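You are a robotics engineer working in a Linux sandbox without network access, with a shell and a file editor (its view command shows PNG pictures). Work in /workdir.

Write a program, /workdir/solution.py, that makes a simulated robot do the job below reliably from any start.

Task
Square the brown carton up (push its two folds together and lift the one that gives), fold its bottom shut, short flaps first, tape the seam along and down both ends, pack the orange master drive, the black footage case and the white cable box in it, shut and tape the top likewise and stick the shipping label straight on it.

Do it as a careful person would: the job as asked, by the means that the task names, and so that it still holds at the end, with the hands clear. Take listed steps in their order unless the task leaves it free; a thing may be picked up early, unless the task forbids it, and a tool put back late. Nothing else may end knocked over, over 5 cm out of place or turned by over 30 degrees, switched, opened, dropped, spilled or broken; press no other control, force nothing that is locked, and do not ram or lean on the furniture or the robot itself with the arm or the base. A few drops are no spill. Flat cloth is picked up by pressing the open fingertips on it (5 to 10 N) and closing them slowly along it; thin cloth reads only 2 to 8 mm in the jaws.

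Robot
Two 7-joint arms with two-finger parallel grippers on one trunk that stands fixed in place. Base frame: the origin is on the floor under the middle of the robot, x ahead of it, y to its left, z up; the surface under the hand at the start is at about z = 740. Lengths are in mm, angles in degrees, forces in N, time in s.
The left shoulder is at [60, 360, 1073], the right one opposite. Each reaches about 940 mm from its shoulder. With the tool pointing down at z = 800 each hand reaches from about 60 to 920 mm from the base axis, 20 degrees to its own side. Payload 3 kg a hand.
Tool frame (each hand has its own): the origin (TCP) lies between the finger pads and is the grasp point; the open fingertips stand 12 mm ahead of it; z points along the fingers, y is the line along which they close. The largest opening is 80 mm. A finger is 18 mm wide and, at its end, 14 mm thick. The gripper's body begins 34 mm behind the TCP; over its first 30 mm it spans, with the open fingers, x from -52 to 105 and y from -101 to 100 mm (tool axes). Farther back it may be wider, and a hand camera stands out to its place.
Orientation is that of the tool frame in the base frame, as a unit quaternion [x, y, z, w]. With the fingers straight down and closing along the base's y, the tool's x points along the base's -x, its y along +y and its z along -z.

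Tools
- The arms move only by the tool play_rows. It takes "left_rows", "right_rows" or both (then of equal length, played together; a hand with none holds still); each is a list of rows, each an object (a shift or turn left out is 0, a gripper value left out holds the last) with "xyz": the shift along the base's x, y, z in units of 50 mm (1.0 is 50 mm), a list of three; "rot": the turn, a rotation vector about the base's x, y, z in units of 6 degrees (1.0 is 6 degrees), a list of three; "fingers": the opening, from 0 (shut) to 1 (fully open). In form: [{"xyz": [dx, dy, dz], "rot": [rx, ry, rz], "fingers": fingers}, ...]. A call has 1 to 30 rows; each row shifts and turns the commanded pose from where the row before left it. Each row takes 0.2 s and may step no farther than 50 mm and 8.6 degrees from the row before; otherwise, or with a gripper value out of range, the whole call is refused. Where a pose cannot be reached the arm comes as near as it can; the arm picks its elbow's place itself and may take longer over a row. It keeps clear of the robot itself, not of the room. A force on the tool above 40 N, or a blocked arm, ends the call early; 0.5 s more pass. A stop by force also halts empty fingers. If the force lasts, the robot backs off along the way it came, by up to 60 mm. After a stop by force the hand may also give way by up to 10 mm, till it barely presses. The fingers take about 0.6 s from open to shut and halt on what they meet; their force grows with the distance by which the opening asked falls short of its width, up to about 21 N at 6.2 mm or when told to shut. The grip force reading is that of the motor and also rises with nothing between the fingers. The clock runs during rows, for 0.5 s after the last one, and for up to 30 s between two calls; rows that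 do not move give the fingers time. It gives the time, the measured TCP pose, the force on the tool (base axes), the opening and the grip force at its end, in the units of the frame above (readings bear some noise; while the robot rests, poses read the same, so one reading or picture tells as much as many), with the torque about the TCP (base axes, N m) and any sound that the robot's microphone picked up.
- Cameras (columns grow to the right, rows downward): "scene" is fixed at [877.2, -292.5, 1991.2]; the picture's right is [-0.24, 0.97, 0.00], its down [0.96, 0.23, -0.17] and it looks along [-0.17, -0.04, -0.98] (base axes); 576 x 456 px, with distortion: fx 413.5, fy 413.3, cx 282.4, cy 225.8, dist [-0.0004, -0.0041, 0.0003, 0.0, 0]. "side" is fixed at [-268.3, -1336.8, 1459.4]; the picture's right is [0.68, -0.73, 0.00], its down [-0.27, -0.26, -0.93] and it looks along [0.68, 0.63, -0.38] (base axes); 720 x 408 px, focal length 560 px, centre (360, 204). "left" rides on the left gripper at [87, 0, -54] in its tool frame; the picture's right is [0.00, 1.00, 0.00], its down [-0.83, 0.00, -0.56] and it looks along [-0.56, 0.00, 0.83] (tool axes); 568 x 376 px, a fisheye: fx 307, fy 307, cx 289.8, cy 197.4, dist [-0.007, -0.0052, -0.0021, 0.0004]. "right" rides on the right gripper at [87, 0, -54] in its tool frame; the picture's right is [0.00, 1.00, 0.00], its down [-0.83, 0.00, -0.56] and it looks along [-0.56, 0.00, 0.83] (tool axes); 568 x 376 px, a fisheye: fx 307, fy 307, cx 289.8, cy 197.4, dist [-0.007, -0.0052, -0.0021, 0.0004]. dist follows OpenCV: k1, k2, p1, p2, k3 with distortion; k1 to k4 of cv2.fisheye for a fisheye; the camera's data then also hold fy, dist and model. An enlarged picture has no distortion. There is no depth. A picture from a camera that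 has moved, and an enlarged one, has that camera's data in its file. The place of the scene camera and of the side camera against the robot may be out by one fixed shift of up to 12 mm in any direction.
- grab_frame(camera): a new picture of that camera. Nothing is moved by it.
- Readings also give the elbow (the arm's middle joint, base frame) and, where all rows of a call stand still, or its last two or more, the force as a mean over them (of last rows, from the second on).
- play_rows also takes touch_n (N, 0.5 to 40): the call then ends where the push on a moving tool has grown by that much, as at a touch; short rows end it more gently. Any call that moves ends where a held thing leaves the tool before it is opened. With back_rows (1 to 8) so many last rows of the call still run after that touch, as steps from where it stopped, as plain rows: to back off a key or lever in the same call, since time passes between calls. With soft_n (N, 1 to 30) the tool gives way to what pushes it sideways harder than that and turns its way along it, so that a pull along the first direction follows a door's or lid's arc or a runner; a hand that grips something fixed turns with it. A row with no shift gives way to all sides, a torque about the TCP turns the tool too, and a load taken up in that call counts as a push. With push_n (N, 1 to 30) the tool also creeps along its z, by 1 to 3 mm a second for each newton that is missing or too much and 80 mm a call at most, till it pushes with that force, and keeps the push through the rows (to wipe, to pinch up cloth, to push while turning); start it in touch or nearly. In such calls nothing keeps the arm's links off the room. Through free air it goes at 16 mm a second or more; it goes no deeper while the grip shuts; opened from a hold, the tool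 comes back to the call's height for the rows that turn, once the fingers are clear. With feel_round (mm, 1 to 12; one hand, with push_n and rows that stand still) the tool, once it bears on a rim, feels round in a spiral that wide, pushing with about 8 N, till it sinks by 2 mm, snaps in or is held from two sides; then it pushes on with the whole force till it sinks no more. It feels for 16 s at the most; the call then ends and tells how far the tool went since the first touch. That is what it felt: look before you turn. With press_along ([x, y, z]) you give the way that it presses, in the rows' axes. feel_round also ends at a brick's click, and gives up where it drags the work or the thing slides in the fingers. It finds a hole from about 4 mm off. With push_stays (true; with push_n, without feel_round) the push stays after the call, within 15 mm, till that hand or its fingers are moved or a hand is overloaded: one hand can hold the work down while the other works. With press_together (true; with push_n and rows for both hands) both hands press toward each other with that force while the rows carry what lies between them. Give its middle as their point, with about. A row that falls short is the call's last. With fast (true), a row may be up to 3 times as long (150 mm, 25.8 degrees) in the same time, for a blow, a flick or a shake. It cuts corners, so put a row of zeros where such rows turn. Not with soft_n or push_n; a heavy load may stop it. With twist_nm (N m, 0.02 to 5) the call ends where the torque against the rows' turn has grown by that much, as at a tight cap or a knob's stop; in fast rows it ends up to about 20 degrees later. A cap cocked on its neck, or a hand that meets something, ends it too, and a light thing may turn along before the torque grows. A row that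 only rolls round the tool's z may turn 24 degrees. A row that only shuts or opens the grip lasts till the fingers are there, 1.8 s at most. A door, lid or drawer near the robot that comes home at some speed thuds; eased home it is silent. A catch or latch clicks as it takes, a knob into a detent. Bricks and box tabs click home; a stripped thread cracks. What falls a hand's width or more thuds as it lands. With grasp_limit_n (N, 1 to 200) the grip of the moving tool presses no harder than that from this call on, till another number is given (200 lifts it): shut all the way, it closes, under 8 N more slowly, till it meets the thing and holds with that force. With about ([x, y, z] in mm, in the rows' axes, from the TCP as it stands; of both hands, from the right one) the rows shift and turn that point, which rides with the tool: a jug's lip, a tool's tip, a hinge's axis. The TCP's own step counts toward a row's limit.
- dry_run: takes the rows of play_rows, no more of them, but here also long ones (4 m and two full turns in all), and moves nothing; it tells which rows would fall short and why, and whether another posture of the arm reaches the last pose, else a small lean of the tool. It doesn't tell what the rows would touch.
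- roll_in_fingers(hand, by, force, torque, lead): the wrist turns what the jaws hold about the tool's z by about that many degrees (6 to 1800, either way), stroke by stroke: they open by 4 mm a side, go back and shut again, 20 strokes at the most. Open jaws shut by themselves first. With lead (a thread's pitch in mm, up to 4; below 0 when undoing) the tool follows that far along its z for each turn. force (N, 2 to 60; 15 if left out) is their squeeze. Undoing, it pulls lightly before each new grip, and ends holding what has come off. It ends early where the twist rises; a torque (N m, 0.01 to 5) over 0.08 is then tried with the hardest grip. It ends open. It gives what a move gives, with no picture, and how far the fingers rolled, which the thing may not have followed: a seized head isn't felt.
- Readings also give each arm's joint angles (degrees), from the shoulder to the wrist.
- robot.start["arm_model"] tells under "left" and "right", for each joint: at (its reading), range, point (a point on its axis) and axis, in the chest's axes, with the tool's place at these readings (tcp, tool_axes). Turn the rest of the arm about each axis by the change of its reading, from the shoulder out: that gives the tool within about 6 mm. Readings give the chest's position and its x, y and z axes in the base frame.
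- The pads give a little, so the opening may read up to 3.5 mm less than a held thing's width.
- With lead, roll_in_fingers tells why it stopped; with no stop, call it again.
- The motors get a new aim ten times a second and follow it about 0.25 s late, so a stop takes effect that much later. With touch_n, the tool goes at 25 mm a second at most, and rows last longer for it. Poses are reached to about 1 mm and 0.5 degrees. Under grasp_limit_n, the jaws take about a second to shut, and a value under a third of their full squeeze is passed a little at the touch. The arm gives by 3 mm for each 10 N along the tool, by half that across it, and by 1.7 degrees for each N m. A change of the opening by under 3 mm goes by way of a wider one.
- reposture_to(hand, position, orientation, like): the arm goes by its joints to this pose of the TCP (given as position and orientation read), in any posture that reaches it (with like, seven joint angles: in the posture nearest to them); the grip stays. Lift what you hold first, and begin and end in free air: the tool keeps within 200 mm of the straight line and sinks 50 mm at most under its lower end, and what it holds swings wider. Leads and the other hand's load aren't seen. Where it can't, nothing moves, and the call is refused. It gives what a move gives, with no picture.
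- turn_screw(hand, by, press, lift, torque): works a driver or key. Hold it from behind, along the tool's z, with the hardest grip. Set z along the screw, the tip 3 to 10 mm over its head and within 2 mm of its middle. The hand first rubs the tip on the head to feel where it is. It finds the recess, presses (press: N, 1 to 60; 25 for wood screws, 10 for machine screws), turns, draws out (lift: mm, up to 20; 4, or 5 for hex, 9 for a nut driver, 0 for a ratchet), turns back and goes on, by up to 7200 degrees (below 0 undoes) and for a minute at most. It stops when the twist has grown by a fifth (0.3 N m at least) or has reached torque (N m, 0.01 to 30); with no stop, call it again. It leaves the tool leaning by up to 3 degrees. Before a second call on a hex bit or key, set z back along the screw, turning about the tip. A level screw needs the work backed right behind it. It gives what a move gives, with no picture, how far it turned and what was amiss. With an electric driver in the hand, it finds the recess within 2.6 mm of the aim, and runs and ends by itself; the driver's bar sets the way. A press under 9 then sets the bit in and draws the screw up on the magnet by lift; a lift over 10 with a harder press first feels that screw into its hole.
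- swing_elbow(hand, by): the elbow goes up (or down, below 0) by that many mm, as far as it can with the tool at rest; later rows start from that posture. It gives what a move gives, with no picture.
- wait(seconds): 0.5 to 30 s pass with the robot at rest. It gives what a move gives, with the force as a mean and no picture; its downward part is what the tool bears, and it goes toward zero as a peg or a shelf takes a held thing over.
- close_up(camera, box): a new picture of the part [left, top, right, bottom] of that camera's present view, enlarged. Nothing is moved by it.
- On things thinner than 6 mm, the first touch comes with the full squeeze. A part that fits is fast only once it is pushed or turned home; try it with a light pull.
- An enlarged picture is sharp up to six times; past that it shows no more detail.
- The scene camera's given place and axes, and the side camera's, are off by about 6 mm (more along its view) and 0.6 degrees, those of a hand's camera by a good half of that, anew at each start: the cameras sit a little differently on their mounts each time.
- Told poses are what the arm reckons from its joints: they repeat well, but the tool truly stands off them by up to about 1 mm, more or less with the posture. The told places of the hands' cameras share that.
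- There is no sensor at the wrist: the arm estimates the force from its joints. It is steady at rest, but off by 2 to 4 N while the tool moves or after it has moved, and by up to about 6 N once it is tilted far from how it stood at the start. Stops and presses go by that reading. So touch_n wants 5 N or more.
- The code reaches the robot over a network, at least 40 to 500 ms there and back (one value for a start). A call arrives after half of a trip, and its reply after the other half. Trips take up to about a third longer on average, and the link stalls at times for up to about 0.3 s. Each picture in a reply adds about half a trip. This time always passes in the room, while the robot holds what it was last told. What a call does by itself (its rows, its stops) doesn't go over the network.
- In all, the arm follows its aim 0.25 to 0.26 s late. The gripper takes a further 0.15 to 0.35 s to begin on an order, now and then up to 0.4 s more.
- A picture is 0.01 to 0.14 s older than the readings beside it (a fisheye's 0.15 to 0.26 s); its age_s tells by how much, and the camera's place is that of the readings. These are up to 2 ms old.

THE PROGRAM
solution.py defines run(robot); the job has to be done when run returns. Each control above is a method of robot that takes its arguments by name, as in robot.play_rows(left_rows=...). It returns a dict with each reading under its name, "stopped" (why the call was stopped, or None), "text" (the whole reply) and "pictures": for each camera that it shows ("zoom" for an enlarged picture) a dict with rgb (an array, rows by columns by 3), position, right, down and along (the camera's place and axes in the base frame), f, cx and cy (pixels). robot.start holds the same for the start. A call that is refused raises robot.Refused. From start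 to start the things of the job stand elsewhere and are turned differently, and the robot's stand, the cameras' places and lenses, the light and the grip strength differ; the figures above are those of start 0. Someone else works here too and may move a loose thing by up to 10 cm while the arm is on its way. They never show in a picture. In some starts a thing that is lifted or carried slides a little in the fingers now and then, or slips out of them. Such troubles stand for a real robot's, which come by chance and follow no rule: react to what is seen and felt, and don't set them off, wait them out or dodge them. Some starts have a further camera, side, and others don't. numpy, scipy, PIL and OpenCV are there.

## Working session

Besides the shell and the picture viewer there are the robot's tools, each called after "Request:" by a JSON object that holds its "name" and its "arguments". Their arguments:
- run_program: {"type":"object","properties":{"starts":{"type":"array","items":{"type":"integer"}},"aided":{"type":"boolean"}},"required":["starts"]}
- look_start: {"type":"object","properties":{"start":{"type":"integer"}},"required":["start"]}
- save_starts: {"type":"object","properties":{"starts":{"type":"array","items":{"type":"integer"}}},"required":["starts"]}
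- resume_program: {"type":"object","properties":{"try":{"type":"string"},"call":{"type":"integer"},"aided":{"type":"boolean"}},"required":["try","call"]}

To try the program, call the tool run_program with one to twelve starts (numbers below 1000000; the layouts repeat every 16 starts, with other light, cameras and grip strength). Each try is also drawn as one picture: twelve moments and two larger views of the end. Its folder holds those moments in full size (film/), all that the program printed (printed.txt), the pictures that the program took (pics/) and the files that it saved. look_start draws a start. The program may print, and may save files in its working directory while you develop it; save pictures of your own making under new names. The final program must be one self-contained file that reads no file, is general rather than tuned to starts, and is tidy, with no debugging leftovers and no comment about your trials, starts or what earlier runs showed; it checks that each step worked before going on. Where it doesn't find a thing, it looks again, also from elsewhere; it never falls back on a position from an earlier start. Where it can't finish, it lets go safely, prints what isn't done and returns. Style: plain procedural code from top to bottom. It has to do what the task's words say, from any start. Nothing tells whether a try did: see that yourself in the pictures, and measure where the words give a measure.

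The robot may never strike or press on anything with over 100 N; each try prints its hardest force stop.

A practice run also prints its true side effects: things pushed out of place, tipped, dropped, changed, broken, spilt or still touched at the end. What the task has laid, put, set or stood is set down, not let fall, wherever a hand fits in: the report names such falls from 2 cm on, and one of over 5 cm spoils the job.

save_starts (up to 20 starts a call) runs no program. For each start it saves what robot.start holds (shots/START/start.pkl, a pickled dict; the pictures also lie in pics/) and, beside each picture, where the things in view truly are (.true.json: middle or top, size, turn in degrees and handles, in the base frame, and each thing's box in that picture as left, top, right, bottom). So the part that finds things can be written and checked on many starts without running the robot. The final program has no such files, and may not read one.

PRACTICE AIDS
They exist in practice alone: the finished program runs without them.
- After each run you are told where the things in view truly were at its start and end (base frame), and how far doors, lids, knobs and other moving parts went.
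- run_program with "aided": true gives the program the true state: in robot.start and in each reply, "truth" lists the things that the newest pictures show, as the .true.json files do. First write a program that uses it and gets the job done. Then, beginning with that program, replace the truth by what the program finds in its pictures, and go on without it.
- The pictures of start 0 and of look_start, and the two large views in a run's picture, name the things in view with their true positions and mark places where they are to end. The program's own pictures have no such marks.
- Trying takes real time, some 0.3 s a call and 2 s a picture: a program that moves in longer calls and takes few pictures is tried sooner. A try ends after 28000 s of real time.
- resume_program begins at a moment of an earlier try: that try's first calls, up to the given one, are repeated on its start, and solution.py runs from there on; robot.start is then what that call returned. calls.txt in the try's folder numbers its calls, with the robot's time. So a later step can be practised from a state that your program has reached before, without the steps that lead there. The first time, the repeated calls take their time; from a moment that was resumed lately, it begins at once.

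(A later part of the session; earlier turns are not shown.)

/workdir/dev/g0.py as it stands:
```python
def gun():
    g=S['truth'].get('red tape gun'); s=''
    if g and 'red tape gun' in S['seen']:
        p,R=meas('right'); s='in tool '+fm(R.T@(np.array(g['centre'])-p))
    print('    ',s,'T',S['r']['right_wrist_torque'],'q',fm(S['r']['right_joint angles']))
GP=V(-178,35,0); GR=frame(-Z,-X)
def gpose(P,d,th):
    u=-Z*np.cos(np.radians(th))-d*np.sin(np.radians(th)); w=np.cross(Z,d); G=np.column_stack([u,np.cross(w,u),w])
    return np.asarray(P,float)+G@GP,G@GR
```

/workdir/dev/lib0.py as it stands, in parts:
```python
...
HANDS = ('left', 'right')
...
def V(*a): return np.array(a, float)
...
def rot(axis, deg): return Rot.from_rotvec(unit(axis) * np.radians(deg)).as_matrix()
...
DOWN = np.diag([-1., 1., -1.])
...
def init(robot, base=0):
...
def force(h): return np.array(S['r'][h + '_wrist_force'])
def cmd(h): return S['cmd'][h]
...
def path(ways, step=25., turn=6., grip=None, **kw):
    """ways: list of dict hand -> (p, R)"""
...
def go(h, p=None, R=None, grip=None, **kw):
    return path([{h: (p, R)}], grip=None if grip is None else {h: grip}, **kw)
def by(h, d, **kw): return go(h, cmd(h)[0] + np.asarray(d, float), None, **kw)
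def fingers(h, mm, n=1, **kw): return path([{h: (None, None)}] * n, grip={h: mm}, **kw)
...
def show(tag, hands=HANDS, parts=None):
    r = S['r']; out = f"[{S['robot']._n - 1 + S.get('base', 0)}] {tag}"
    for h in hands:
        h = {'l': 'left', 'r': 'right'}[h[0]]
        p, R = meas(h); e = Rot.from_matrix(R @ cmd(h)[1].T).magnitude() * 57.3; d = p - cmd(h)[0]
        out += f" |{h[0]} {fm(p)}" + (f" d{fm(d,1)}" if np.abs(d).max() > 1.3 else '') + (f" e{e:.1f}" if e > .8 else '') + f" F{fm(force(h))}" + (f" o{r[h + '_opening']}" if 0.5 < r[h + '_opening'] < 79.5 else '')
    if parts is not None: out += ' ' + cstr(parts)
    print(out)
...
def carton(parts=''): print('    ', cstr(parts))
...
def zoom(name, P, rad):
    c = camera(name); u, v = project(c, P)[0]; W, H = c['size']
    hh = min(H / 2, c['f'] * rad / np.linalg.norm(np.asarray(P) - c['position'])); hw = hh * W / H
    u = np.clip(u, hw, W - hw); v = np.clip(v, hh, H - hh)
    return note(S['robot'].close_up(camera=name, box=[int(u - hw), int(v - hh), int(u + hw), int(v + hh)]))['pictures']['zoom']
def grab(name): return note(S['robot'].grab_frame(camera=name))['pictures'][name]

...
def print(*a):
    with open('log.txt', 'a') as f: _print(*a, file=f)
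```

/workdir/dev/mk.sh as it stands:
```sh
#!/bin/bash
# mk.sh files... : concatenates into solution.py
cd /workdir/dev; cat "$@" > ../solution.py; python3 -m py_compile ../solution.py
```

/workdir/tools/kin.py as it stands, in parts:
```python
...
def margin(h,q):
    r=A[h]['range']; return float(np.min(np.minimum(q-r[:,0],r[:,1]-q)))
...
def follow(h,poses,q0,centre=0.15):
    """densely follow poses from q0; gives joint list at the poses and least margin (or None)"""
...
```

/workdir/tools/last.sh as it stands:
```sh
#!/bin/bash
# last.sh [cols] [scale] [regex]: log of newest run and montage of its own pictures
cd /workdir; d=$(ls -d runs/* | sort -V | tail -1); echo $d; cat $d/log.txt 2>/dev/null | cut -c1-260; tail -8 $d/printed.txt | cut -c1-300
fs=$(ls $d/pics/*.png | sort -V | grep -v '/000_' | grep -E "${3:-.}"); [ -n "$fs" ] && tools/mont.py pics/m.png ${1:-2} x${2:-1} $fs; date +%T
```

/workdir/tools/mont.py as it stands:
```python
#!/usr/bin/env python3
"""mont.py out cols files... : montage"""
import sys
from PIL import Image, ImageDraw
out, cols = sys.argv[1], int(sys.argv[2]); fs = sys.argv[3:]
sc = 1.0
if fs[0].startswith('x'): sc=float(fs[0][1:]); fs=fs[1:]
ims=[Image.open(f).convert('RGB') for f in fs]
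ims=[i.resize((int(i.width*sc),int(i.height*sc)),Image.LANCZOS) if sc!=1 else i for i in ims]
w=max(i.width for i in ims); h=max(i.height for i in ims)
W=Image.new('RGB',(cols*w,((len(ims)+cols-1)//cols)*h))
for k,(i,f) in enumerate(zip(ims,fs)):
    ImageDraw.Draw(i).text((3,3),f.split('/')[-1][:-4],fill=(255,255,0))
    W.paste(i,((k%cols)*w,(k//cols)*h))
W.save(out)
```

Request:
{"name": "resume_program", "arguments": {"try": "018_start2", "call": 95, "aided": true}}

```text
start 2: the program ran to its end; ended at 176 s after 23 calls; force stops 3, the hardest at 50 N; side effects: none; picture: runs/019_start2/film.png
truly, at the start (base frame, mm): brown carton middle [580.0, -185.0, 746.0], turned -90.0 degrees; orange master drive middle [479.0, 10.0, 755.0], turned -115.0 degrees; brown carton inside top [535.0, -185.0, 832.0], turned -90.0 degrees; black footage case middle [448.0, 135.0, 756.0], turned 100.0 degrees; white cable box middle [568.0, 217.0, 759.0], turned 79.0 degrees; shipping label middle [685.0, 40.0, 819.0], turned -90.0 degrees; brown carton back bottom flap middle [486.0, -355.0, 756.0], turned to 0.0 degrees (shut 90.0, open 0.0); brown carton back wall middle [580.0, -355.0, 756.0], turned to 178.0 degrees (shut 90.0, open 0.0); brown carton right bottom flap middle [490.0, -390.0, 749.0], turned to -0.0 degrees (shut 90.0, open 0.0); green packing mat middle [595.0, -270.0, 742.0], turned -90.0 degrees; brown carton front bottom flap middle [486.0, -185.0, 746.0], turned to 0.0 degrees (shut 90.0, open 0.0); brown carton right wall middle [580.0, -390.0, 749.0], turned to 2.0 degrees (shut 90.0, open 0.0); brown carton left bottom flap middle [490.0, -150.0, 753.0], turned to 0.0 degrees (shut 90.0, open 0.0); brown carton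 left wall middle [580.0, -150.0, 753.0], turned to 2.0 degrees (shut 90.0, open 0.0); brown carton back top flap middle [674.0, -355.0, 756.0], turned to 0.0 degrees (shut 90.0, open 0.0); label feeder middle [711.0, 40.0, 781.0], turned -90.0 degrees
truly, at the end (base frame, mm): brown carton middle [627.0, -381.0, 880.0], turned -1.0 degrees; orange master drive middle [479.0, 10.0, 755.0], turned -115.0 degrees; brown carton inside top [629.0, -295.0, 925.0], turned -1.0 degrees; black footage case middle [448.0, 135.0, 756.0], turned 100.0 degrees; white cable box middle [568.0, 217.0, 759.0], turned 79.0 degrees; shipping label middle [685.0, 40.0, 819.0], turned -90.0 degrees; brown carton back bottom flap middle [631.0, -209.0, 974.0], turned to 1.1 degrees (shut 90.0, open 0.0); brown carton front bottom flap middle [627.0, -380.0, 974.0], turned to 1.2 degrees (shut 90.0, open 0.0); brown carton back wall middle [631.0, -208.0, 880.0], turned to 90.1 degrees (shut 90.0, open 0.0); brown carton right bottom flap middle [710.0, -296.0, 942.0], turned to 69.3 degrees (shut 90.0, open 0.0); brown carton left bottom flap middle [548.0, -293.0, 941.0], turned to 71.6 degrees (shut 90.0, open 0.0); brown carton left wall middle [507.0, -292.0, 880.0], turned to 89.9 degrees (shut 90.0, open 0.0); brown carton right wall middle [751.0, -297.0, 880.0], turned to 89.9 degrees (shut 90.0, open 0.0); brown carton back top flap middle [631.0, -207.0, 787.0], turned to -0.4 degrees (shut 90.0, open 0.0); brown carton front top flap middle [627.0, -380.0, 787.0], turned to 1.4 degrees (shut 90.0, open 0.0); red tape gun middle [604.0, -616.0, 773.0], turned 10.0 degrees
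truly, parts that move: brown carton back bottom flap turns from 90 (shut) to 0 (open) degrees: 0 at the start, 0 to 6.9 on the way, 1.1 at the end; brown carton back wall turns from 90 (shut) to 0 (open) degrees: 178 at the start, 89.6 to 178 on the way, 90.1 at the end; brown carton right bottom flap turns from 90 (shut) to 0 (open) degrees: -0 at the start, -0 to 128.9 on the way, 69.3 at the end; brown carton front bottom flap turns from 90 (shut) to 0 (open) degrees: 0 at the start, -0.4 to 6.7 on the way, 1.2 at the end; brown carton right wall turns from 90 (shut) to 0 (open) degrees: 2 at the start, 2 to 90.4 on the way, 89.9 at the end; brown carton left bottom flap turns from 90 (shut) to 0 (open) degrees: 0 at the start, 0 to 131.4 on the way, 71.6 at the end; brown carton left wall turns from 90 (shut) to 0 (open) degrees: 2 at the start, 2 to 90.4 on the way, 89.9 at the end; brown carton back top flap turns from 90 (shut) to 0 (open) degrees: 0 at the start, -1.2 to 0.1 on the way, -0.4 at the end
```

```bash
cd /workdir && tools/last.sh 3 0.7 'zoom|right'
```

```text
runs/019_start2
[100] back |l 624,-50,1112 d-0.5,-0.2,-4.4 F0,2,1 |r 620,-406,1084 d-0.7,0.1,-2.2 F-2,1,0 C 508,-302,880 y-91 t90 btf=0 lbf=72 rbf=69 rw=90 
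[103] pinch |r 507,-301,994 d-1.4,0.9,-1.8 F0,1,2 o3.1 C 507,-302,880 y-91 t90 rw=90 
[105] turned |r 618,-376,995 d-1.6,0.7,-1.6 F-2,0,0 o3.1 C 620,-376,881 y0 t90 fbf=-0 lbf=72 rbf=69 rw=88 
[108] rel |r 618,-376,1056 d-1.6,0.8,-1.3 F1,0,-0 o49.9 C 620,-377,880 y0 t90 fbf=-0 lbf=72 rbf=69 rw=88 
[109] at |l 620,-161,1002 d-0.4,1.4,-4.5 F-0,2,1 |r 619,-416,1004 d-1.1,1.8,-1.9 F-1,1,0
   STOP row 11 (left hand): the force on the tool passed its limit at 45
[111] 40 |l 626,-197,1001 F1,6,1 |r 620,-386,1004 F-2,-3,1 C 625,-379,881 y-1 t90 bbf=7 fbf=6 lbf=72 rbf=69 rw=90 
   STOP row 7 (left hand): the force on the tool passed its limit at 44 
[113] 60 |l 630,-199,999 F2,6,2 |r 622,-388,1003 F-3,-3,3 C 627,-380,880 y-1 t90 bbf=7 fbf=6 lbf=72 rbf=69 rw=90 
   STOP row 6 (left hand): the force on the tool passed its limit at 50 
     C 627,-381,880 y-1 t90 bbf=1 btf=-0 bw=90 fbf=1 ftf=1 lbf=72 lw=90 rbf=69 rw=90 
13:54:40
```

View /workdir/pics/m.png

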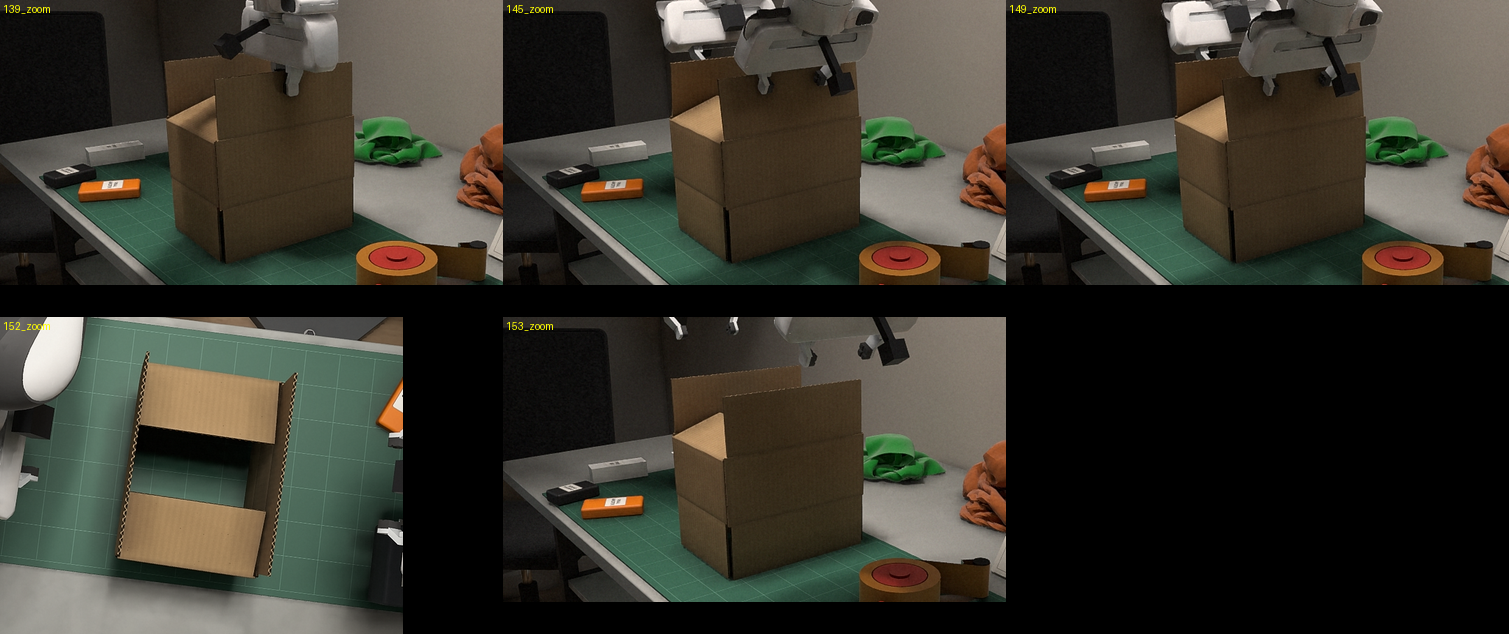

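```bash
cd /workdir
cat > dev/f0.py <<'EOF'
SIDE={'left':1,'right':-1}
def short(h,c0,a,r=50,ln=15,off=0,o=80):
    s=SIDE[h]; R=rot(X,-ln*s)@DOWN; t=np.radians(a)
    n=V(0,s*np.cos(t),np.sin(t))
    P=c0+V(29,s*(120-r*np.sin(t)),r*np.cos(t))+n*(3.6+off)
    e=min((V(0,-s*(o/2+k),12) for k in (0,14)),key=lambda e:n@(R@e))
    return (P-R@e,R)
def lg(h,c0,a,r=45,ln=30,off=0):
    s=SIDE[h]; R=rot(X,-ln*s)@rot(Z,-90*s)@DOWN; t=np.radians(a)
    n=V(0,s*np.cos(t),np.sin(t))
    P=c0+V(0,s*(85-r*np.sin(t)),r*np.cos(t))+n*(3.6+off)
    sup=max(-n@(R@V(x,0,0)) for x in(-9,9))
    return (P+n*sup-R@V(0,0,12),R)
EOF
cat > dev/e1.py <<'EOF'
def run(robot):
    init(robot,83); t0=time.time()
    c0=V(594,-303,927)
    path([{h:short(h,c0,0,62,off=15) for h in HANDS}],grip={'left':80,'right':80})
    path([{h:short(h,c0,a,r,off=-2) for h in HANDS} for a,r in ((0,62),(20,62),(40,62),(60,62),(74,62),(90,50),(110,50),(125,50))],step=8); zoom('side',(580,-330,900),220); show('125',parts='rw lbf rbf btf')
    for o in (50,35,26,20):
        path([{h:(None,None) for h in HANDS}],grip={'left':o,'right':o}); show(f'o{o}',parts='rw lbf rbf'); grab('right'); carton('lbf rbf')
    zoom('side',(580,-330,900),220)
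    path([{h:(None,None) for h in HANDS}],grip={'left':80,'right':80})
    path([{h:short(h,c0,a,50) for h in HANDS} for a in (110,90,80)],step=8)
    path([{h:(cmd(h)[0]+V(0,SIDE[h]*20,130),None) for h in HANDS}]); by('left',(0,150,30)); grab('scene'); show('back',parts='rw lbf rbf btf')
    c=V(595,-303,0); R=rot(Z,-91)@DOWN; p=c+V(-87,1.5,996)
    go('right',p+V(0,0,80),R,grip=50); go('right',p); fingers('right',0); show('pinch','r','rw')
    c2=V(620,-290,0)
    path([{'right':(c+(c2-c)*k/6+rot(Z,91*k/6)@(p-c)+V(0,0,1),rot(Z,91*k/6)@R)} for k in range(1,7)],step=15)
    fingers('right',50); by('right',(0,0,60)); grab('scene'); show('rel','r','rw fbf lbf rbf')
    c0=V(620,-290,931)
    path([{h:(lg(h,c0,0,65,30,25)[0]+V(0,0,80),lg(h,c0,0)[1]) for h in HANDS},{h:lg(h,c0,0,65,30,25) for h in HANDS}],grip={'left':80,'right':80}); show('at')
    r=path([{h:lg(h,c0,a,65,30,-3) for h in HANDS} for a in (0,20,40)],step=6); zoom('side',(580,-330,900),220); show('40',parts='rw fbf bbf lbf rbf')
    if r['stopped']: return
    for a,r in ((60,60),(80,60),(90,60),(100,60),(110,60),(120,55),(130,50)):
        r=path([{h:lg(h,c0,a,r,30,-3) for h in HANDS}],step=4); grab('side'); show(f'{a}',parts='rw lbf rbf fbf bbf')
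        if r['stopped'] or force('left')[2]>18: break
    zoom('side',(580,-330,900),220)
    path([{h:lg(h,c0,b,60,30,0) for h in HANDS} for b in range(a-10,20,-20)],step=6)
    path([{h:(cmd(h)[0]+V(0,SIDE[h]*100,80),None) for h in HANDS}]); zoom('scene',(620,-290,900),200); zoom('side',(580,-330,900),220); carton()
EOF
dev/mk.sh lib0.py f0.py e1.py
```

```text
(no output)
```

Request:
{"name": "resume_program", "arguments": {"try": "017_start2", "call": 83, "aided": true}}

```text
start 2: the program ran to its end; ended at 186 s after 44 calls; force stops 1, the hardest at 44 N; side effects: none; picture: runs/020_start2/film.png
truly, at the start (base frame, mm): brown carton middle [580.0, -185.0, 746.0], turned -90.0 degrees; orange master drive middle [479.0, 10.0, 755.0], turned -115.0 degrees; brown carton inside top [535.0, -185.0, 832.0], turned -90.0 degrees; black footage case middle [448.0, 135.0, 756.0], turned 100.0 degrees; white cable box middle [568.0, 217.0, 759.0], turned 79.0 degrees; shipping label middle [685.0, 40.0, 819.0], turned -90.0 degrees; brown carton back bottom flap middle [486.0, -355.0, 756.0], turned to 0.0 degrees (shut 90.0, open 0.0); brown carton back wall middle [580.0, -355.0, 756.0], turned to 178.0 degrees (shut 90.0, open 0.0); brown carton right bottom flap middle [490.0, -390.0, 749.0], turned to -0.0 degrees (shut 90.0, open 0.0); green packing mat middle [595.0, -270.0, 742.0], turned -90.0 degrees; brown carton front bottom flap middle [486.0, -185.0, 746.0], turned to 0.0 degrees (shut 90.0, open 0.0); brown carton right wall middle [580.0, -390.0, 749.0], turned to 2.0 degrees (shut 90.0, open 0.0); brown carton left bottom flap middle [490.0, -150.0, 753.0], turned to 0.0 degrees (shut 90.0, open 0.0); brown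 carton left wall middle [580.0, -150.0, 753.0], turned to 2.0 degrees (shut 90.0, open 0.0); brown carton back top flap middle [674.0, -355.0, 756.0], turned to 0.0 degrees (shut 90.0, open 0.0); label feeder middle [711.0, 40.0, 781.0], turned -90.0 degrees
truly, at the end (base frame, mm): brown carton middle [618.0, -373.0, 880.0], turned 0.0 degrees; orange master drive middle [479.0, 10.0, 755.0], turned -115.0 degrees; brown carton inside top [618.0, -286.0, 925.0], turned 0.0 degrees; black footage case middle [448.0, 135.0, 756.0], turned 100.0 degrees; white cable box middle [568.0, 217.0, 759.0], turned 79.0 degrees; shipping label middle [685.0, 40.0, 819.0], turned -90.0 degrees; brown carton back bottom flap middle [624.0, -233.0, 959.0], turned to 50.5 degrees (shut 90.0, open 0.0); brown carton front bottom flap middle [618.0, -340.0, 958.0], turned to 50.9 degrees (shut 90.0, open 0.0); brown carton back wall middle [624.0, -199.0, 880.0], turned to 92.3 degrees (shut 90.0, open 0.0); brown carton right bottom flap middle [700.0, -285.0, 926.0], turned to 91.0 degrees (shut 90.0, open 0.0); brown carton left bottom flap middle [543.0, -288.0, 927.0], turned to 90.3 degrees (shut 90.0, open 0.0); brown carton left wall middle [499.0, -286.0, 880.0], turned to 87.7 degrees (shut 90.0, open 0.0); brown carton right wall middle [743.0, -286.0, 880.0], turned to 87.7 degrees (shut 90.0, open 0.0); brown carton back top flap middle [624.0, -200.0, 787.0], turned to 1.1 degrees (shut 90.0, open 0.0); brown carton front top flap middle [618.0, -373.0, 787.0], turned to 0.3 degrees (shut 90.0, open 0.0); red tape gun middle [604.0, -616.0, 773.0], turned 10.0 degrees
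truly, parts that move: brown carton back bottom flap turns from 90 (shut) to 0 (open) degrees: 0 at the start, 0 to 90.3 on the way, 50.5 at the end; brown carton back wall turns from 90 (shut) to 0 (open) degrees: 178 at the start, 89.5 to 178 on the way, 92.3 at the end; brown carton right bottom flap turns from 90 (shut) to 0 (open) degrees: -0 at the start, -0 to 157.4 on the way, 91 at the end; brown carton front bottom flap turns from 90 (shut) to 0 (open) degrees: 0 at the start, -0.2 to 90.3 on the way, 50.9 at the end; brown carton right wall turns from 90 (shut) to 0 (open) degrees: 2 at the start, 2 to 90.5 on the way, 87.7 at the end; brown carton left bottom flap turns from 90 (shut) to 0 (open) degrees: 0 at the start, 0 to 156.1 on the way, 90.3 at the end; brown carton left wall turns from 90 (shut) to 0 (open) degrees: 2 at the start, 2 to 90.5 on the way, 87.7 at the end; brown carton back top flap turns from 90 (shut) to 0 (open) degrees: 0 at the start, -0.1 to 1.1 on the way, 1.1 at the end
```

```bash
cd /workdir && tools/last.sh 3 0.7 'zoom'
```

```text
runs/020_start2
[87] 125 |l 623,-185,904 d-0.1,-1.9,2.9 F0,-0,4 |r 623,-422,902 F-2,3,4 C 507,-302,880 y-91 t90 btf=0 lbf=121 rbf=122 rw=90 
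[88] o50 |l 622,-185,903 d-1.1,-1.9,2.0 F-0,-3,3 o50.5 |r 623,-420,901 d-0.2,2.8,0.1 F-1,5,2 o50.5 C 507,-301,880 y-91 t90 lbf=135 rbf=137 rw=90 
     C 507,-302,880 y-91 t90 lbf=135 rbf=137 
[90] o35 |l 622,-186,902 d-1.2,-2.9,0.7 F0,-3,2 o36.0 |r 623,-420,900 d-0.3,2.8,-0.4 F-1,5,1 o35.0 C 507,-301,880 y-91 t90 lbf=143 rbf=147 rw=90 
     C 507,-301,880 y-91 t90 lbf=143 rbf=147 
[92] o26 |l 622,-186,901 d-1.2,-3.2,0.3 F1,-3,1 o26.4 |r 622,-420,900 d-0.7,2.8,-0.8 F-1,5,1 o26.7 C 506,-301,880 y-91 t90 lbf=150 rbf=153 rw=90 
     C 506,-301,880 y-91 t90 lbf=150 rbf=153 
[94] o20 |l 622,-186,900 d-0.9,-2.4,-0.4 F0,-3,0 o20.1 |r 623,-420,900 d-0.4,2.7,-1.0 F-1,5,-0 o20.1 C 507,-302,881 y-91 t90 lbf=156 rbf=157 rw=90 
     C 507,-302,881 y-91 t90 lbf=156 rbf=157 
[101] back |l 623,-21,1101 F1,1,0 |r 623,-436,1070 F-1,1,1 C 507,-300,880 y-91 t90 btf=0 lbf=90 rbf=91 rw=90 
[104] pinch |r 507,-301,995 F1,1,-0 o3.1 C 507,-300,880 y-91 t90 rw=90 
[108] rel |r 619,-377,1057 F-0,1,-0 o49.6 C 617,-378,880 y0 t90 fbf=-0 lbf=90 rbf=91 rw=88 
[109] at |l 619,-163,1007 F0,1,1 |r 619,-417,1005 d-0.8,0.6,-1.5 F-2,3,1
[111] 40 |l 621,-236,995 d1.1,2.5,1.2 F2,8,1 |r 620,-345,993 d-0.1,-3.0,-0.6 F-2,-7,1 C 618,-374,880 y0 t90 bbf=42 fbf=39 lbf=90 rbf=91 rw=88 
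[113] 60 |l 621,-251,977 d0.6,-0.2,5.4 F2,3,6 |r 620,-329,974 d-0.1,0.6,1.7 F-4,2,9 o79.4 C 618,-374,880 y0 t90 bbf=60 fbf=60 lbf=90 rbf=91 rw=88 
[115] 80 |l 620,-258,960 d0.2,-0.3,4.8 F2,2,8 |r 620,-322,958 d-0.2,0.8,2.1 F-1,2,9 C 618,-374,880 y0 t90 bbf=78 fbf=79 lbf=90 rbf=91 rw=88 
[117] 90 |l 620,-259,951 d0.3,-0.2,4.1 F-0,2,6 o79.4 |r 620,-320,948 d-0.2,0.5,1.3 F-3,2,8 C 618,-374,880 y0 t90 bbf=88 fbf=90 lbf=90 rbf=91 rw=88 
[119] 100 |l 620,-260,948 d0.2,-0.7,10.3 F0,2,14 o79.4 |r 620,-321,947 d-0.2,-0.4,9.9 F-5,2,25 C 618,-374,880 y0 t90 bbf=90 fbf=90 lbf=90 rbf=91 rw=88 
   STOP row 3 (right hand): the force on the tool passed its limit at 44
[121] 110 |l 622,-261,949 F1,4,4 |r 621,-322,948 F-3,2,5 C 619,-375,880 y0 t90 bbf=89 fbf=90 lbf=90 rbf=91 rw=88 
     C 618,-373,880 y0 t90 bbf=50 btf=1 bw=92 fbf=51 ftf=0 lbf=90 lw=88 rbf=91 rw=88 
13:56:56
```

View /workdir/pics/m.png

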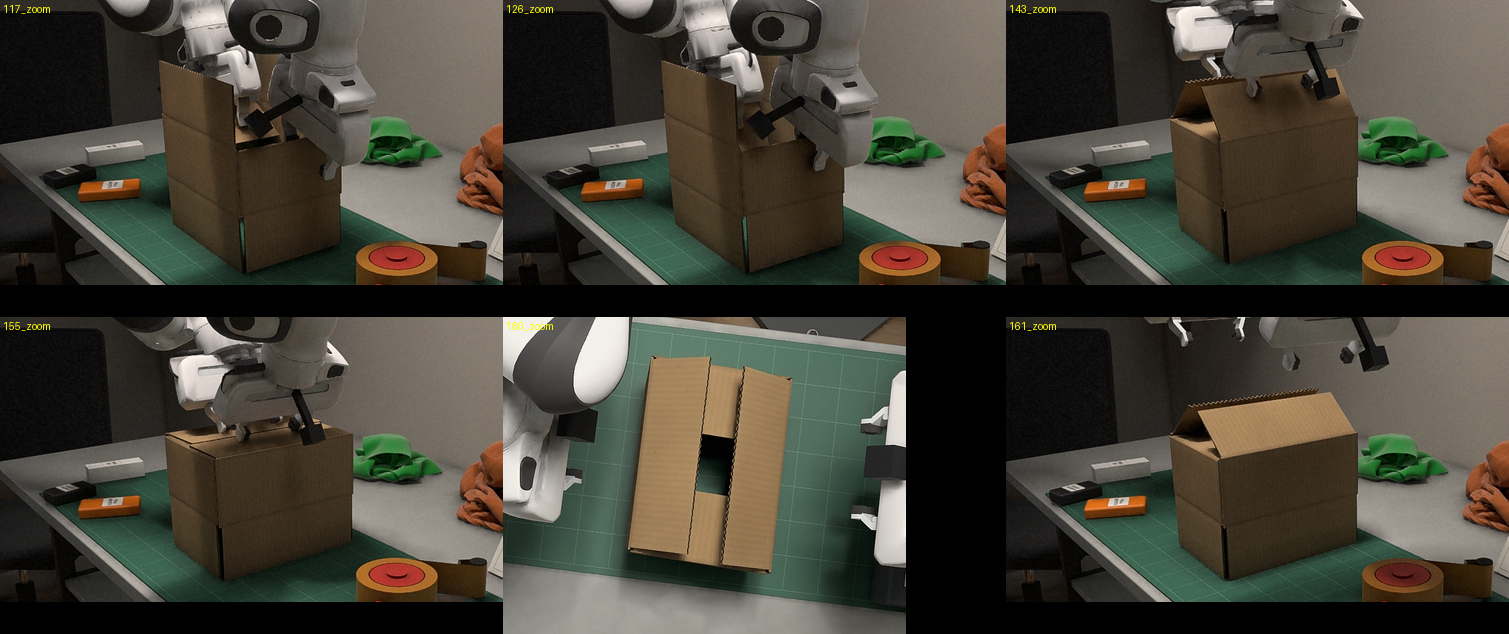

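```bash
cd /workdir
cat dev/e2.py; tail -2 runs/020_start2/calls.txt; cat runs/011_start2/log.txt | cut -c1-200; cat runs/012_start2/log.txt | cut -c1-200 | head -12
```

```text
def run(robot):
    init(robot,12); t0=time.time()
    go('left',V(540,-120,800),DOWN,grip=30,step=40); by('left',(0,0,-40),touch_n=6,step=3); by('left',(0,0,-4)); show('hold','l')
    d=-X; y=-380
    by('right',(0,0,120))
    go('right',*gpose((690,y,850),d,15),step=30); show('up','r'); gun()
    go('right',*gpose((690,y,780),d,15)); by('right',(0,0,-25),touch_n=5,step=2); show('touch','r'); gun()
    by('right',(0,0,-2)); show('press','r'); gun(); zoom('side',(670,y,790),70)
    for k in range(4):
        by('right',(-25,0,0),step=5); show('roll','rl'); gun()
    zoom('side',(630,y,790),80)
    for k in range(2):
        by('right',(-15,0,15),step=5); show('lift','rl'); gun()
    zoom('side',(620,y,790),90)
    print(time.time()-t0)
126 185.7 s close_up
127 185.9 s close_up
[1] above |r 570,-635,887 F-0,2,0 o60.1
    gun [604.0, -616.0, 773.0] 10.0 0 in tool -37,13,114
    T [-0.13, 0.18, 0.03] grip 0.0 q -16,21,-12,121,6,39,-42
[4] grip |r 570,-635,768 F2,2,2 o22.0
    gun [604.0, -612.0, 773.0] 9.0 0 in tool -37,17,-5
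    T [-0.27, -0.14, 0.06] grip 40.2 q -19,36,-8,119,11,26,-45
    gun [604.0, -612.0, 773.0] 9.0 0 in tool -37,17,-5
    T [-0.27, -0.14, 0.06] grip 40.2 q -19,36,-8,119,11,26,-45
[7] lift |r 570,-634,797 F0,1,-4 o22.0
    gun [604.0, -612.0, 803.0] 9.0 0 in tool -37,17,-6
    T [-0.24, 0.48, 0.09] grip 39.6 q -19,32,-9,120,10,29,-44
    gun [604.0, -612.0, 803.0] 9.0 0 in tool -37,17,-6
    T [-0.24, 0.48, 0.09] grip 39.6 q -19,32,-9,120,10,29,-44
[10] lift |r 570,-635,897 F-0,1,-3 o22.0
    gun [604.0, -612.0, 902.0] 9.0 0 in tool -37,17,-5
    T [-0.17, 0.31, 0.05] grip 40.3 q -17,19,-11,121,6,40,-42
    gun [604.0, -612.0, 902.0] 9.0 0 in tool -37,17,-5
    T [-0.17, 0.31, 0.05] grip 40.3 q -17,19,-11,121,6,40,-42
    gun [604.0, -612.0, 902.0] 9.0 0 in tool -37,17,-5
    T [-0.17, 0.31, 0.05] grip 40.3 q -17,19,-11,121,6,40,-42
18.33590054512024
   STOP row 14 (left hand): the force on the tool changed by as much as 
[16] hold |l 541,-120,766 d-0.2,0.0,3.6 F1,1,7 o29.8
[18] up |r 678,-381,1032 F-5,4,-1 o22.0
     in tool -38,17,-5 T [-0.11, -0.2, -0.94] q -23,36,1,94,75,107,32
   STOP row 9 (right hand): the force on the tool changed by as much as 
[20] touch |r 678,-380,950 F-6,4,3 o22.0
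     in tool -38,18,-5 T [-0.15, -0.22, -1.05] q -23,45,1,92,73,105,26
[21] press |r 678,-380,950 d0.0,-0.1,1.6 F-7,4,7 o22.0
     in tool -37,17,-6 T [-0.2, -0.22, -1.06] q -23,45,1,92,73,105,26
[23] roll |r 653,-380,950 d-0.1,-0.1,1.4 F-4,5,6 o22.0 |l 541,-120,767 d0.3,-0.2,4.7 F0,0,3 o30.1
     in tool -37,17,-5 T [-0.03, -0.29, -0.88] q -23,42,0,98,72,105,23
[24] roll |r 628,-380,950 d-0.4,-0.1,1.5 F-3,5,4 o22.0 |l 541,-120,767 d0.3,-0.2,4.7 F1,0,3 o30.1
```

```bash
cd /workdir && cat > dev/e1.py <<'EOF'
def run(robot):
    init(robot,126); t0=time.time()
    c=V(621,-286,934.6); d=-X
    RL=rot(V(1,1,0),-30)@rot(Z,-45)@DOWN
    ph=c+V(-70,0,0)-RL@V(0,0,12)+V(0,0,4.5)
    go('left',ph+V(0,0,90),RL,grip=60); go('left',ph+V(0,0,5),step=8); show('l','l','fbf bbf')
    go('left',ph-V(0,0,9),step=3); grab('side'); show('l','l','fbf bbf')
    Rg=rot(Z,10)@DOWN; pg=V(570,-631,768)
    go('right',pg+V(0,0,260),Rg,grip=60); go('right',pg); fingers('right',0); by('right',(0,0,330)); show('gun','r')
    go('right',*gpose(c+V(123.6+50,-150,60),d,0)); go('right',*gpose(c+V(123.6+50,0,-55),d,0)); show('at','r'); gun()
    go('right',*gpose(c+V(123.6+20,0,-55),d,0)); zoom('right',c+V(123,0,-55),70)
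    by('right',(-15,0,0),touch_n=5,step=1.5); show('touch',parts='fbf bbf')
    by('right',(-2,0,0)); zoom('scene',c+V(123,0,-20),90); show('press',parts='fbf bbf')
    for k in range(2): by('right',(0,0,25),step=5); show('up')
    zoom('scene',c+V(123,0,-20),90); zoom('right',c+V(123,0,-20),70); zoom('side',c+V(0,0,20),200); carton('fbf bbf')
EOF
dev/mk.sh lib0.py f0.py g0.py e1.py
```

```text
(no output)
```

Request:
{"name": "resume_program", "arguments": {"try": "020_start2", "call": 126, "aided": true}}

```text
start 2: the program ran to its end; ended at 218 s after 22 calls; force stops 1, the hardest at 44 N; side effects: parcel back bottom is still touched; parcel front bottom is still touched; parcel gun is still touched; picture: runs/021_start2/film.png
truly, at the start (base frame, mm): brown carton middle [580.0, -185.0, 746.0], turned -90.0 degrees; orange master drive middle [479.0, 10.0, 755.0], turned -115.0 degrees; brown carton inside top [535.0, -185.0, 832.0], turned -90.0 degrees; black footage case middle [448.0, 135.0, 756.0], turned 100.0 degrees; white cable box middle [568.0, 217.0, 759.0], turned 79.0 degrees; shipping label middle [685.0, 40.0, 819.0], turned -90.0 degrees; brown carton back bottom flap middle [486.0, -355.0, 756.0], turned to 0.0 degrees (shut 90.0, open 0.0); brown carton back wall middle [580.0, -355.0, 756.0], turned to 178.0 degrees (shut 90.0, open 0.0); brown carton right bottom flap middle [490.0, -390.0, 749.0], turned to -0.0 degrees (shut 90.0, open 0.0); green packing mat middle [595.0, -270.0, 742.0], turned -90.0 degrees; brown carton front bottom flap middle [486.0, -185.0, 746.0], turned to 0.0 degrees (shut 90.0, open 0.0); brown carton right wall middle [580.0, -390.0, 749.0], turned to 2.0 degrees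 (shut 90.0, open 0.0); brown carton left bottom flap middle [490.0, -150.0, 753.0], turned to 0.0 degrees (shut 90.0, open 0.0); brown carton left wall middle [580.0, -150.0, 753.0], turned to 2.0 degrees (shut 90.0, open 0.0); brown carton back top flap middle [674.0, -355.0, 756.0], turned to 0.0 degrees (shut 90.0, open 0.0); label feeder middle [711.0, 40.0, 781.0], turned -90.0 degrees
truly, at the end (base frame, mm): brown carton middle [622.0, -383.0, 880.0], turned 2.0 degrees; orange master drive middle [479.0, 10.0, 755.0], turned -115.0 degrees; brown carton inside top [619.0, -296.0, 925.0], turned 2.0 degrees; black footage case middle [448.0, 135.0, 756.0], turned 100.0 degrees; white cable box middle [568.0, 217.0, 759.0], turned 79.0 degrees; shipping label middle [685.0, 40.0, 819.0], turned -90.0 degrees; brown carton left bottom flap middle [543.0, -301.0, 927.0], turned to 90.3 degrees (shut 90.0, open 0.0); red tape gun middle [696.0, -535.0, 1157.0], turned -16.0 degrees; brown carton back bottom flap middle [624.0, -253.0, 931.0], turned to 90.3 degrees (shut 90.0, open 0.0); brown carton left wall middle [500.0, -301.0, 880.0], turned to 87.7 degrees (shut 90.0, open 0.0); brown carton front bottom flap middle [620.0, -340.0, 931.0], turned to 90.3 degrees (shut 90.0, open 0.0); brown carton back wall middle [622.0, -209.0, 880.0], turned to 92.3 degrees (shut 90.0, open 0.0); brown carton right bottom flap middle [701.0, -292.0, 926.0], turned to 91.0 degrees (shut 90.0, open 0.0); brown carton left top flap middle [500.0, -301.0, 790.0], turned to 0.0 degrees (shut 90.0, open 0.0); brown carton back top flap middle [622.0, -210.0, 787.0], turned to 0.4 degrees (shut 90.0, open 0.0); brown carton front top flap middle [622.0, -382.0, 787.0],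 turned to 1.6 degrees (shut 90.0, open 0.0)
truly, parts that move: brown carton back bottom flap turns from 90 (shut) to 0 (open) degrees: 0 at the start, 0 to 90.3 on the way, 90.3 at the end; brown carton back wall turns from 90 (shut) to 0 (open) degrees: 178 at the start, 89.5 to 178 on the way, 92.3 at the end; brown carton right bottom flap turns from 90 (shut) to 0 (open) degrees: -0 at the start, -0 to 157.4 on the way, 91 at the end; brown carton front bottom flap turns from 90 (shut) to 0 (open) degrees: 0 at the start, -0.2 to 90.3 on the way, 90.3 at the end; brown carton right wall turns from 90 (shut) to 0 (open) degrees: 2 at the start, 2 to 90.5 on the way, 87.7 at the end; brown carton left bottom flap turns from 90 (shut) to 0 (open) degrees: 0 at the start, 0 to 156.1 on the way, 90.3 at the end; brown carton left wall turns from 90 (shut) to 0 (open) degrees: 2 at the start, 2 to 90.5 on the way, 87.7 at the end; brown carton back top flap turns from 90 (shut) to 0 (open) degrees: 0 at the start, -0.7 to 1.1 on the way, 0.4 at the end
```

```bash
cd /workdir && tools/last.sh 3 0.8 'zoom'
```

```text
runs/021_start2
[129] l |l 547,-281,961 d0.4,0.4,6.8 F0,3,9 o59.5 C 621,-385,880 y2 t90 bbf=74 fbf=81 
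[131] l |l 547,-282,948 d0.5,0.1,7.1 F-0,2,11 o59.2 C 621,-383,880 y2 t90 bbf=90 fbf=90 
[135] gun |r 570,-630,1098 F0,1,-5 o22.0
   extra {'right hand out of reach, approached as far as the arm can': 'row 9 (row 9: the arm is stretched; short by 14.0 mm and 5.0 degrees)'}
   STOP 
   extra {'right hand out of reach, approached as far as the arm can': 'row 1 (row 1: the arm is stretched; short by 20.0 mm and 5.0 degrees)'}
   STOP 
[137] at |r 672,-550,1126 F-0,1,-3 o22.0
     in tool -36,17,-5 T [-0.2, -0.06, 0.11] q -26,56,2,24,24,132,9
   extra {'right hand out of reach, approached as far as the arm can': 'row 1 (row 1: the arm is stretched; short by 11.0 mm and 3.0 degrees)'}
   STOP 
[140] touch |l 548,-282,948 d1.0,-0.3,7.1 F-1,1,11 o59.5 |r 661,-538,1122 F1,2,-3 o22.0 C 622,-383,880 y2 t90 bbf=90 fbf=90 
[143] press |l 548,-282,948 d1.0,-0.2,7.1 F-1,2,11 o59.5 |r 658,-538,1123 F1,1,-5 o22.0 C 622,-383,880 y2 t90 bbf=90 fbf=90 
[144] up |l 548,-282,948 d1.0,-0.0,7.1 F-1,3,11 o59.5 |r 658,-539,1148 F-1,2,-4 o22.0
   extra {'right hand out of reach, approached as far as the arm can': 'row 5 (row 5: the arm is stretched; short by 6.0 mm and 0.0 degrees)'}
   STOP 
[145] up |l 548,-282,948 d1.0,-0.1,7.1 F-0,1,11 o59.5 |r 657,-538,1167 F0,2,-3 o22.0
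     C 622,-383,880 y2 t90 bbf=90 fbf=90 
14:00:08
```

View /workdir/pics/m.png

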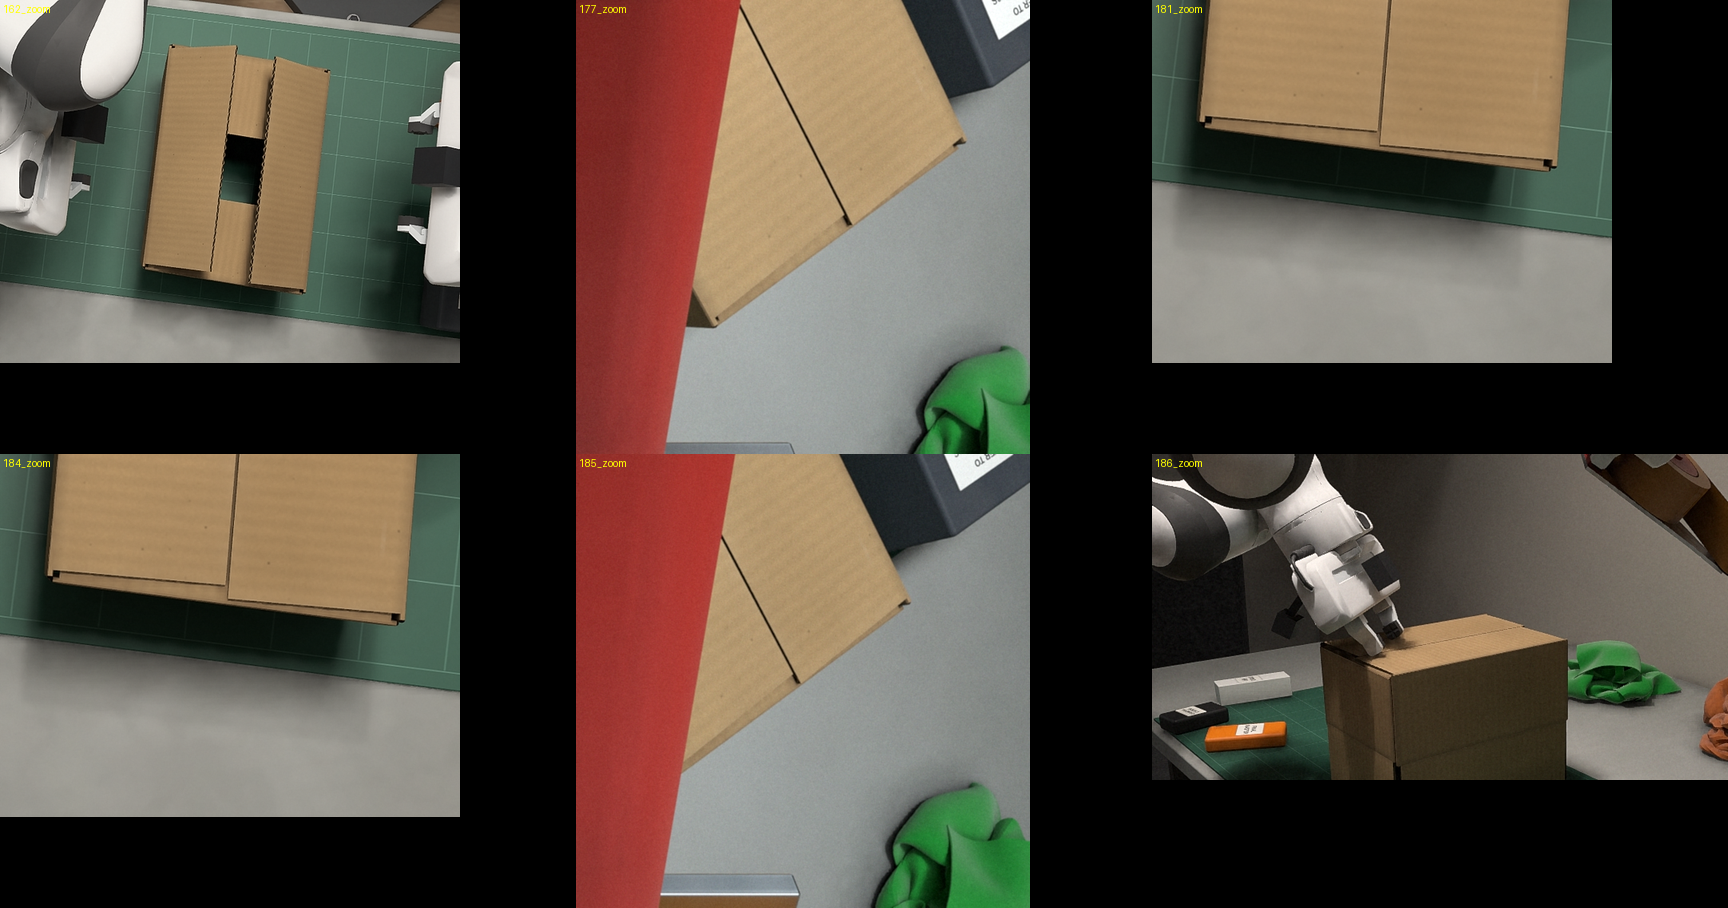

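```bash
cd /workdir && cat > /tmp/k2.py <<'EOF'
import sys; sys.path.insert(0,'/workdir/tools')
from kin import *
exec(open('/workdir/dev/g0.py').read())
for yaw in (0,15,30,-15):
 for cx in (560,590,620):
  for cy in (-300,-200):
   res=[]
   for cz in (935,852):
    c=V(cx,cy,cz); d=rot(Z,yaw)@-X
    P=[gpose(c-d*150+Z*30,d,0),gpose(c-d*150-Z*55,d,0),gpose(c-d*136+Z*12,d,5),gpose(c+Z*12,d,30),gpose(c+d*136+Z*12,d,60),gpose(c+d*136-Z*60,d,60),gpose(c+d*140-Z*60,d,35),gpose(c+d*170-Z*60,d,35)]
    out,w=follow('right',P,[-23,36,1,94,75,107,32])
    res.append((len(out),w and round(w),[round(margin('right',q)) for q in out]))
   print(yaw,cx,cy,res)
EOF
python3 /tmp/k2.py
```

```text
0 560 -300 [(8, 5, [57, 58, 66, 38, 5, 6, 14, 9]), (8, 7, [59, 50, 62, 38, 7, 11, 16, 12])]
0 560 -200 [(4, None, [58, 61, 67, 34]), (4, None, [61, 53, 64, 33])]
0 590 -300 [(8, 9, [53, 53, 63, 44, 9, 10, 18, 14]), (8, 11, [53, 45, 57, 43, 11, 15, 20, 16])]
0 590 -200 [(8, 1, [55, 55, 64, 39, 1, 3, 12, 7]), (8, 4, [56, 47, 59, 39, 4, 9, 15, 10])]
0 620 -300 [(8, 14, [49, 46, 57, 49, 14, 15, 23, 18]), (8, 15, [46, 38, 51, 49, 15, 19, 25, 20])]
0 620 -200 [(8, 6, [51, 49, 60, 45, 6, 8, 17, 12]), (8, 9, [49, 41, 54, 44, 9, 13, 20, 15])]
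15 560 -300 [(8, 23, [52, 50, 60, 51, 24, 23, 29, 26]), (8, 24, [50, 42, 54, 51, 24, 26, 31, 27])]
15 560 -200 [(8, 13, [53, 52, 62, 45, 13, 13, 21, 17]), (8, 14, [52, 44, 56, 45, 14, 17, 23, 18])]
15 590 -300 [(8, 27, [47, 42, 54, 57, 28, 28, 34, 30]), (8, 28, [42, 34, 48, 56, 28, 30, 35, 32])]
15 590 -200 [(8, 17, [48, 44, 56, 51, 17, 18, 26, 21]), (8, 18, [44, 36, 50, 51, 18, 22, 27, 23])]
15 620 -300 [(0, None, []), (1, None, [24])]
15 620 -200 [(8, 22, [34, 33, 48, 57, 22, 23, 31, 26]), (8, 23, [33, 24, 43, 57, 23, 26, 32, 28])]
30 560 -300 [(8, 40, [45, 40, 52, 53, 43, 42, 47, 44]), (8, 32, [40, 32, 46, 58, 42, 44, 47, 45])]
30 560 -200 [(8, 31, [46, 41, 53, 59, 31, 31, 37, 34]), (8, 31, [41, 33, 47, 58, 31, 33, 38, 35])]
30 590 -300 [(0, None, []), (0, None, [])]
30 590 -200 [(0, None, []), (1, None, [20])]
30 620 -300 [(0, None, []), (0, None, [])]
30 620 -200 [(0, None, []), (0, None, [])]
-15 560 -300 [(4, None, [61, 67, 70, 27]), (4, None, [67, 58, 69, 27])]
-15 560 -200 [(4, None, [63, 70, 65, 24]), (4, None, [70, 61, 65, 24])]
-15 590 -300 [(4, None, [59, 62, 68, 32]), (4, None, [62, 54, 65, 32])]
-15 590 -200 [(4, None, [61, 65, 70, 30]), (4, None, [65, 57, 68, 30])]
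-15 620 -300 [(4, None, [56, 57, 65, 38]), (8, 2, [57, 49, 61, 37, 2, 8, 13, 8])]
-15 620 -200 [(4, None, [58, 60, 67, 35]), (8, 1, [60, 52, 63, 35, 1, 7, 12, 7])]
```

```bash
cd /workdir && cat > dev/e1.py <<'EOF'
def run(robot):
    init(robot,135); t0=time.time()
    c=V(621,-296.5,934.6); d=rot(Z,2)@-X
    by('left',(0,0,-4))
    go('right',*gpose(c+V(100,-200,0),d,0)); go('right',*gpose(c+V(160,-130,-30),d,0)); go('right',*gpose(c-d*160-55*Z,d,0)); show('at','r'); gun()
    go('right',*gpose(c-d*145-55*Z,d,0)); zoom('right',c+V(123,0,-55),70)
    by('right',(-15,0,0),touch_n=5,step=1.5); show('touch',parts='fbf bbf')
    by('right',(-2,0,0)); zoom('scene',c+V(123,0,-20),90); show('press',parts='fbf bbf')
    for k in range(2): by('right',(0,0,25),step=5); show('up')
    zoom('scene',c+V(123,0,-20),90); zoom('right',c+V(123,0,-20),70); zoom('side',c+V(0,0,20),200); carton('fbf bbf')
EOF
dev/mk.sh lib0.py f0.py g0.py e1.py
```

```text
(no output)
```

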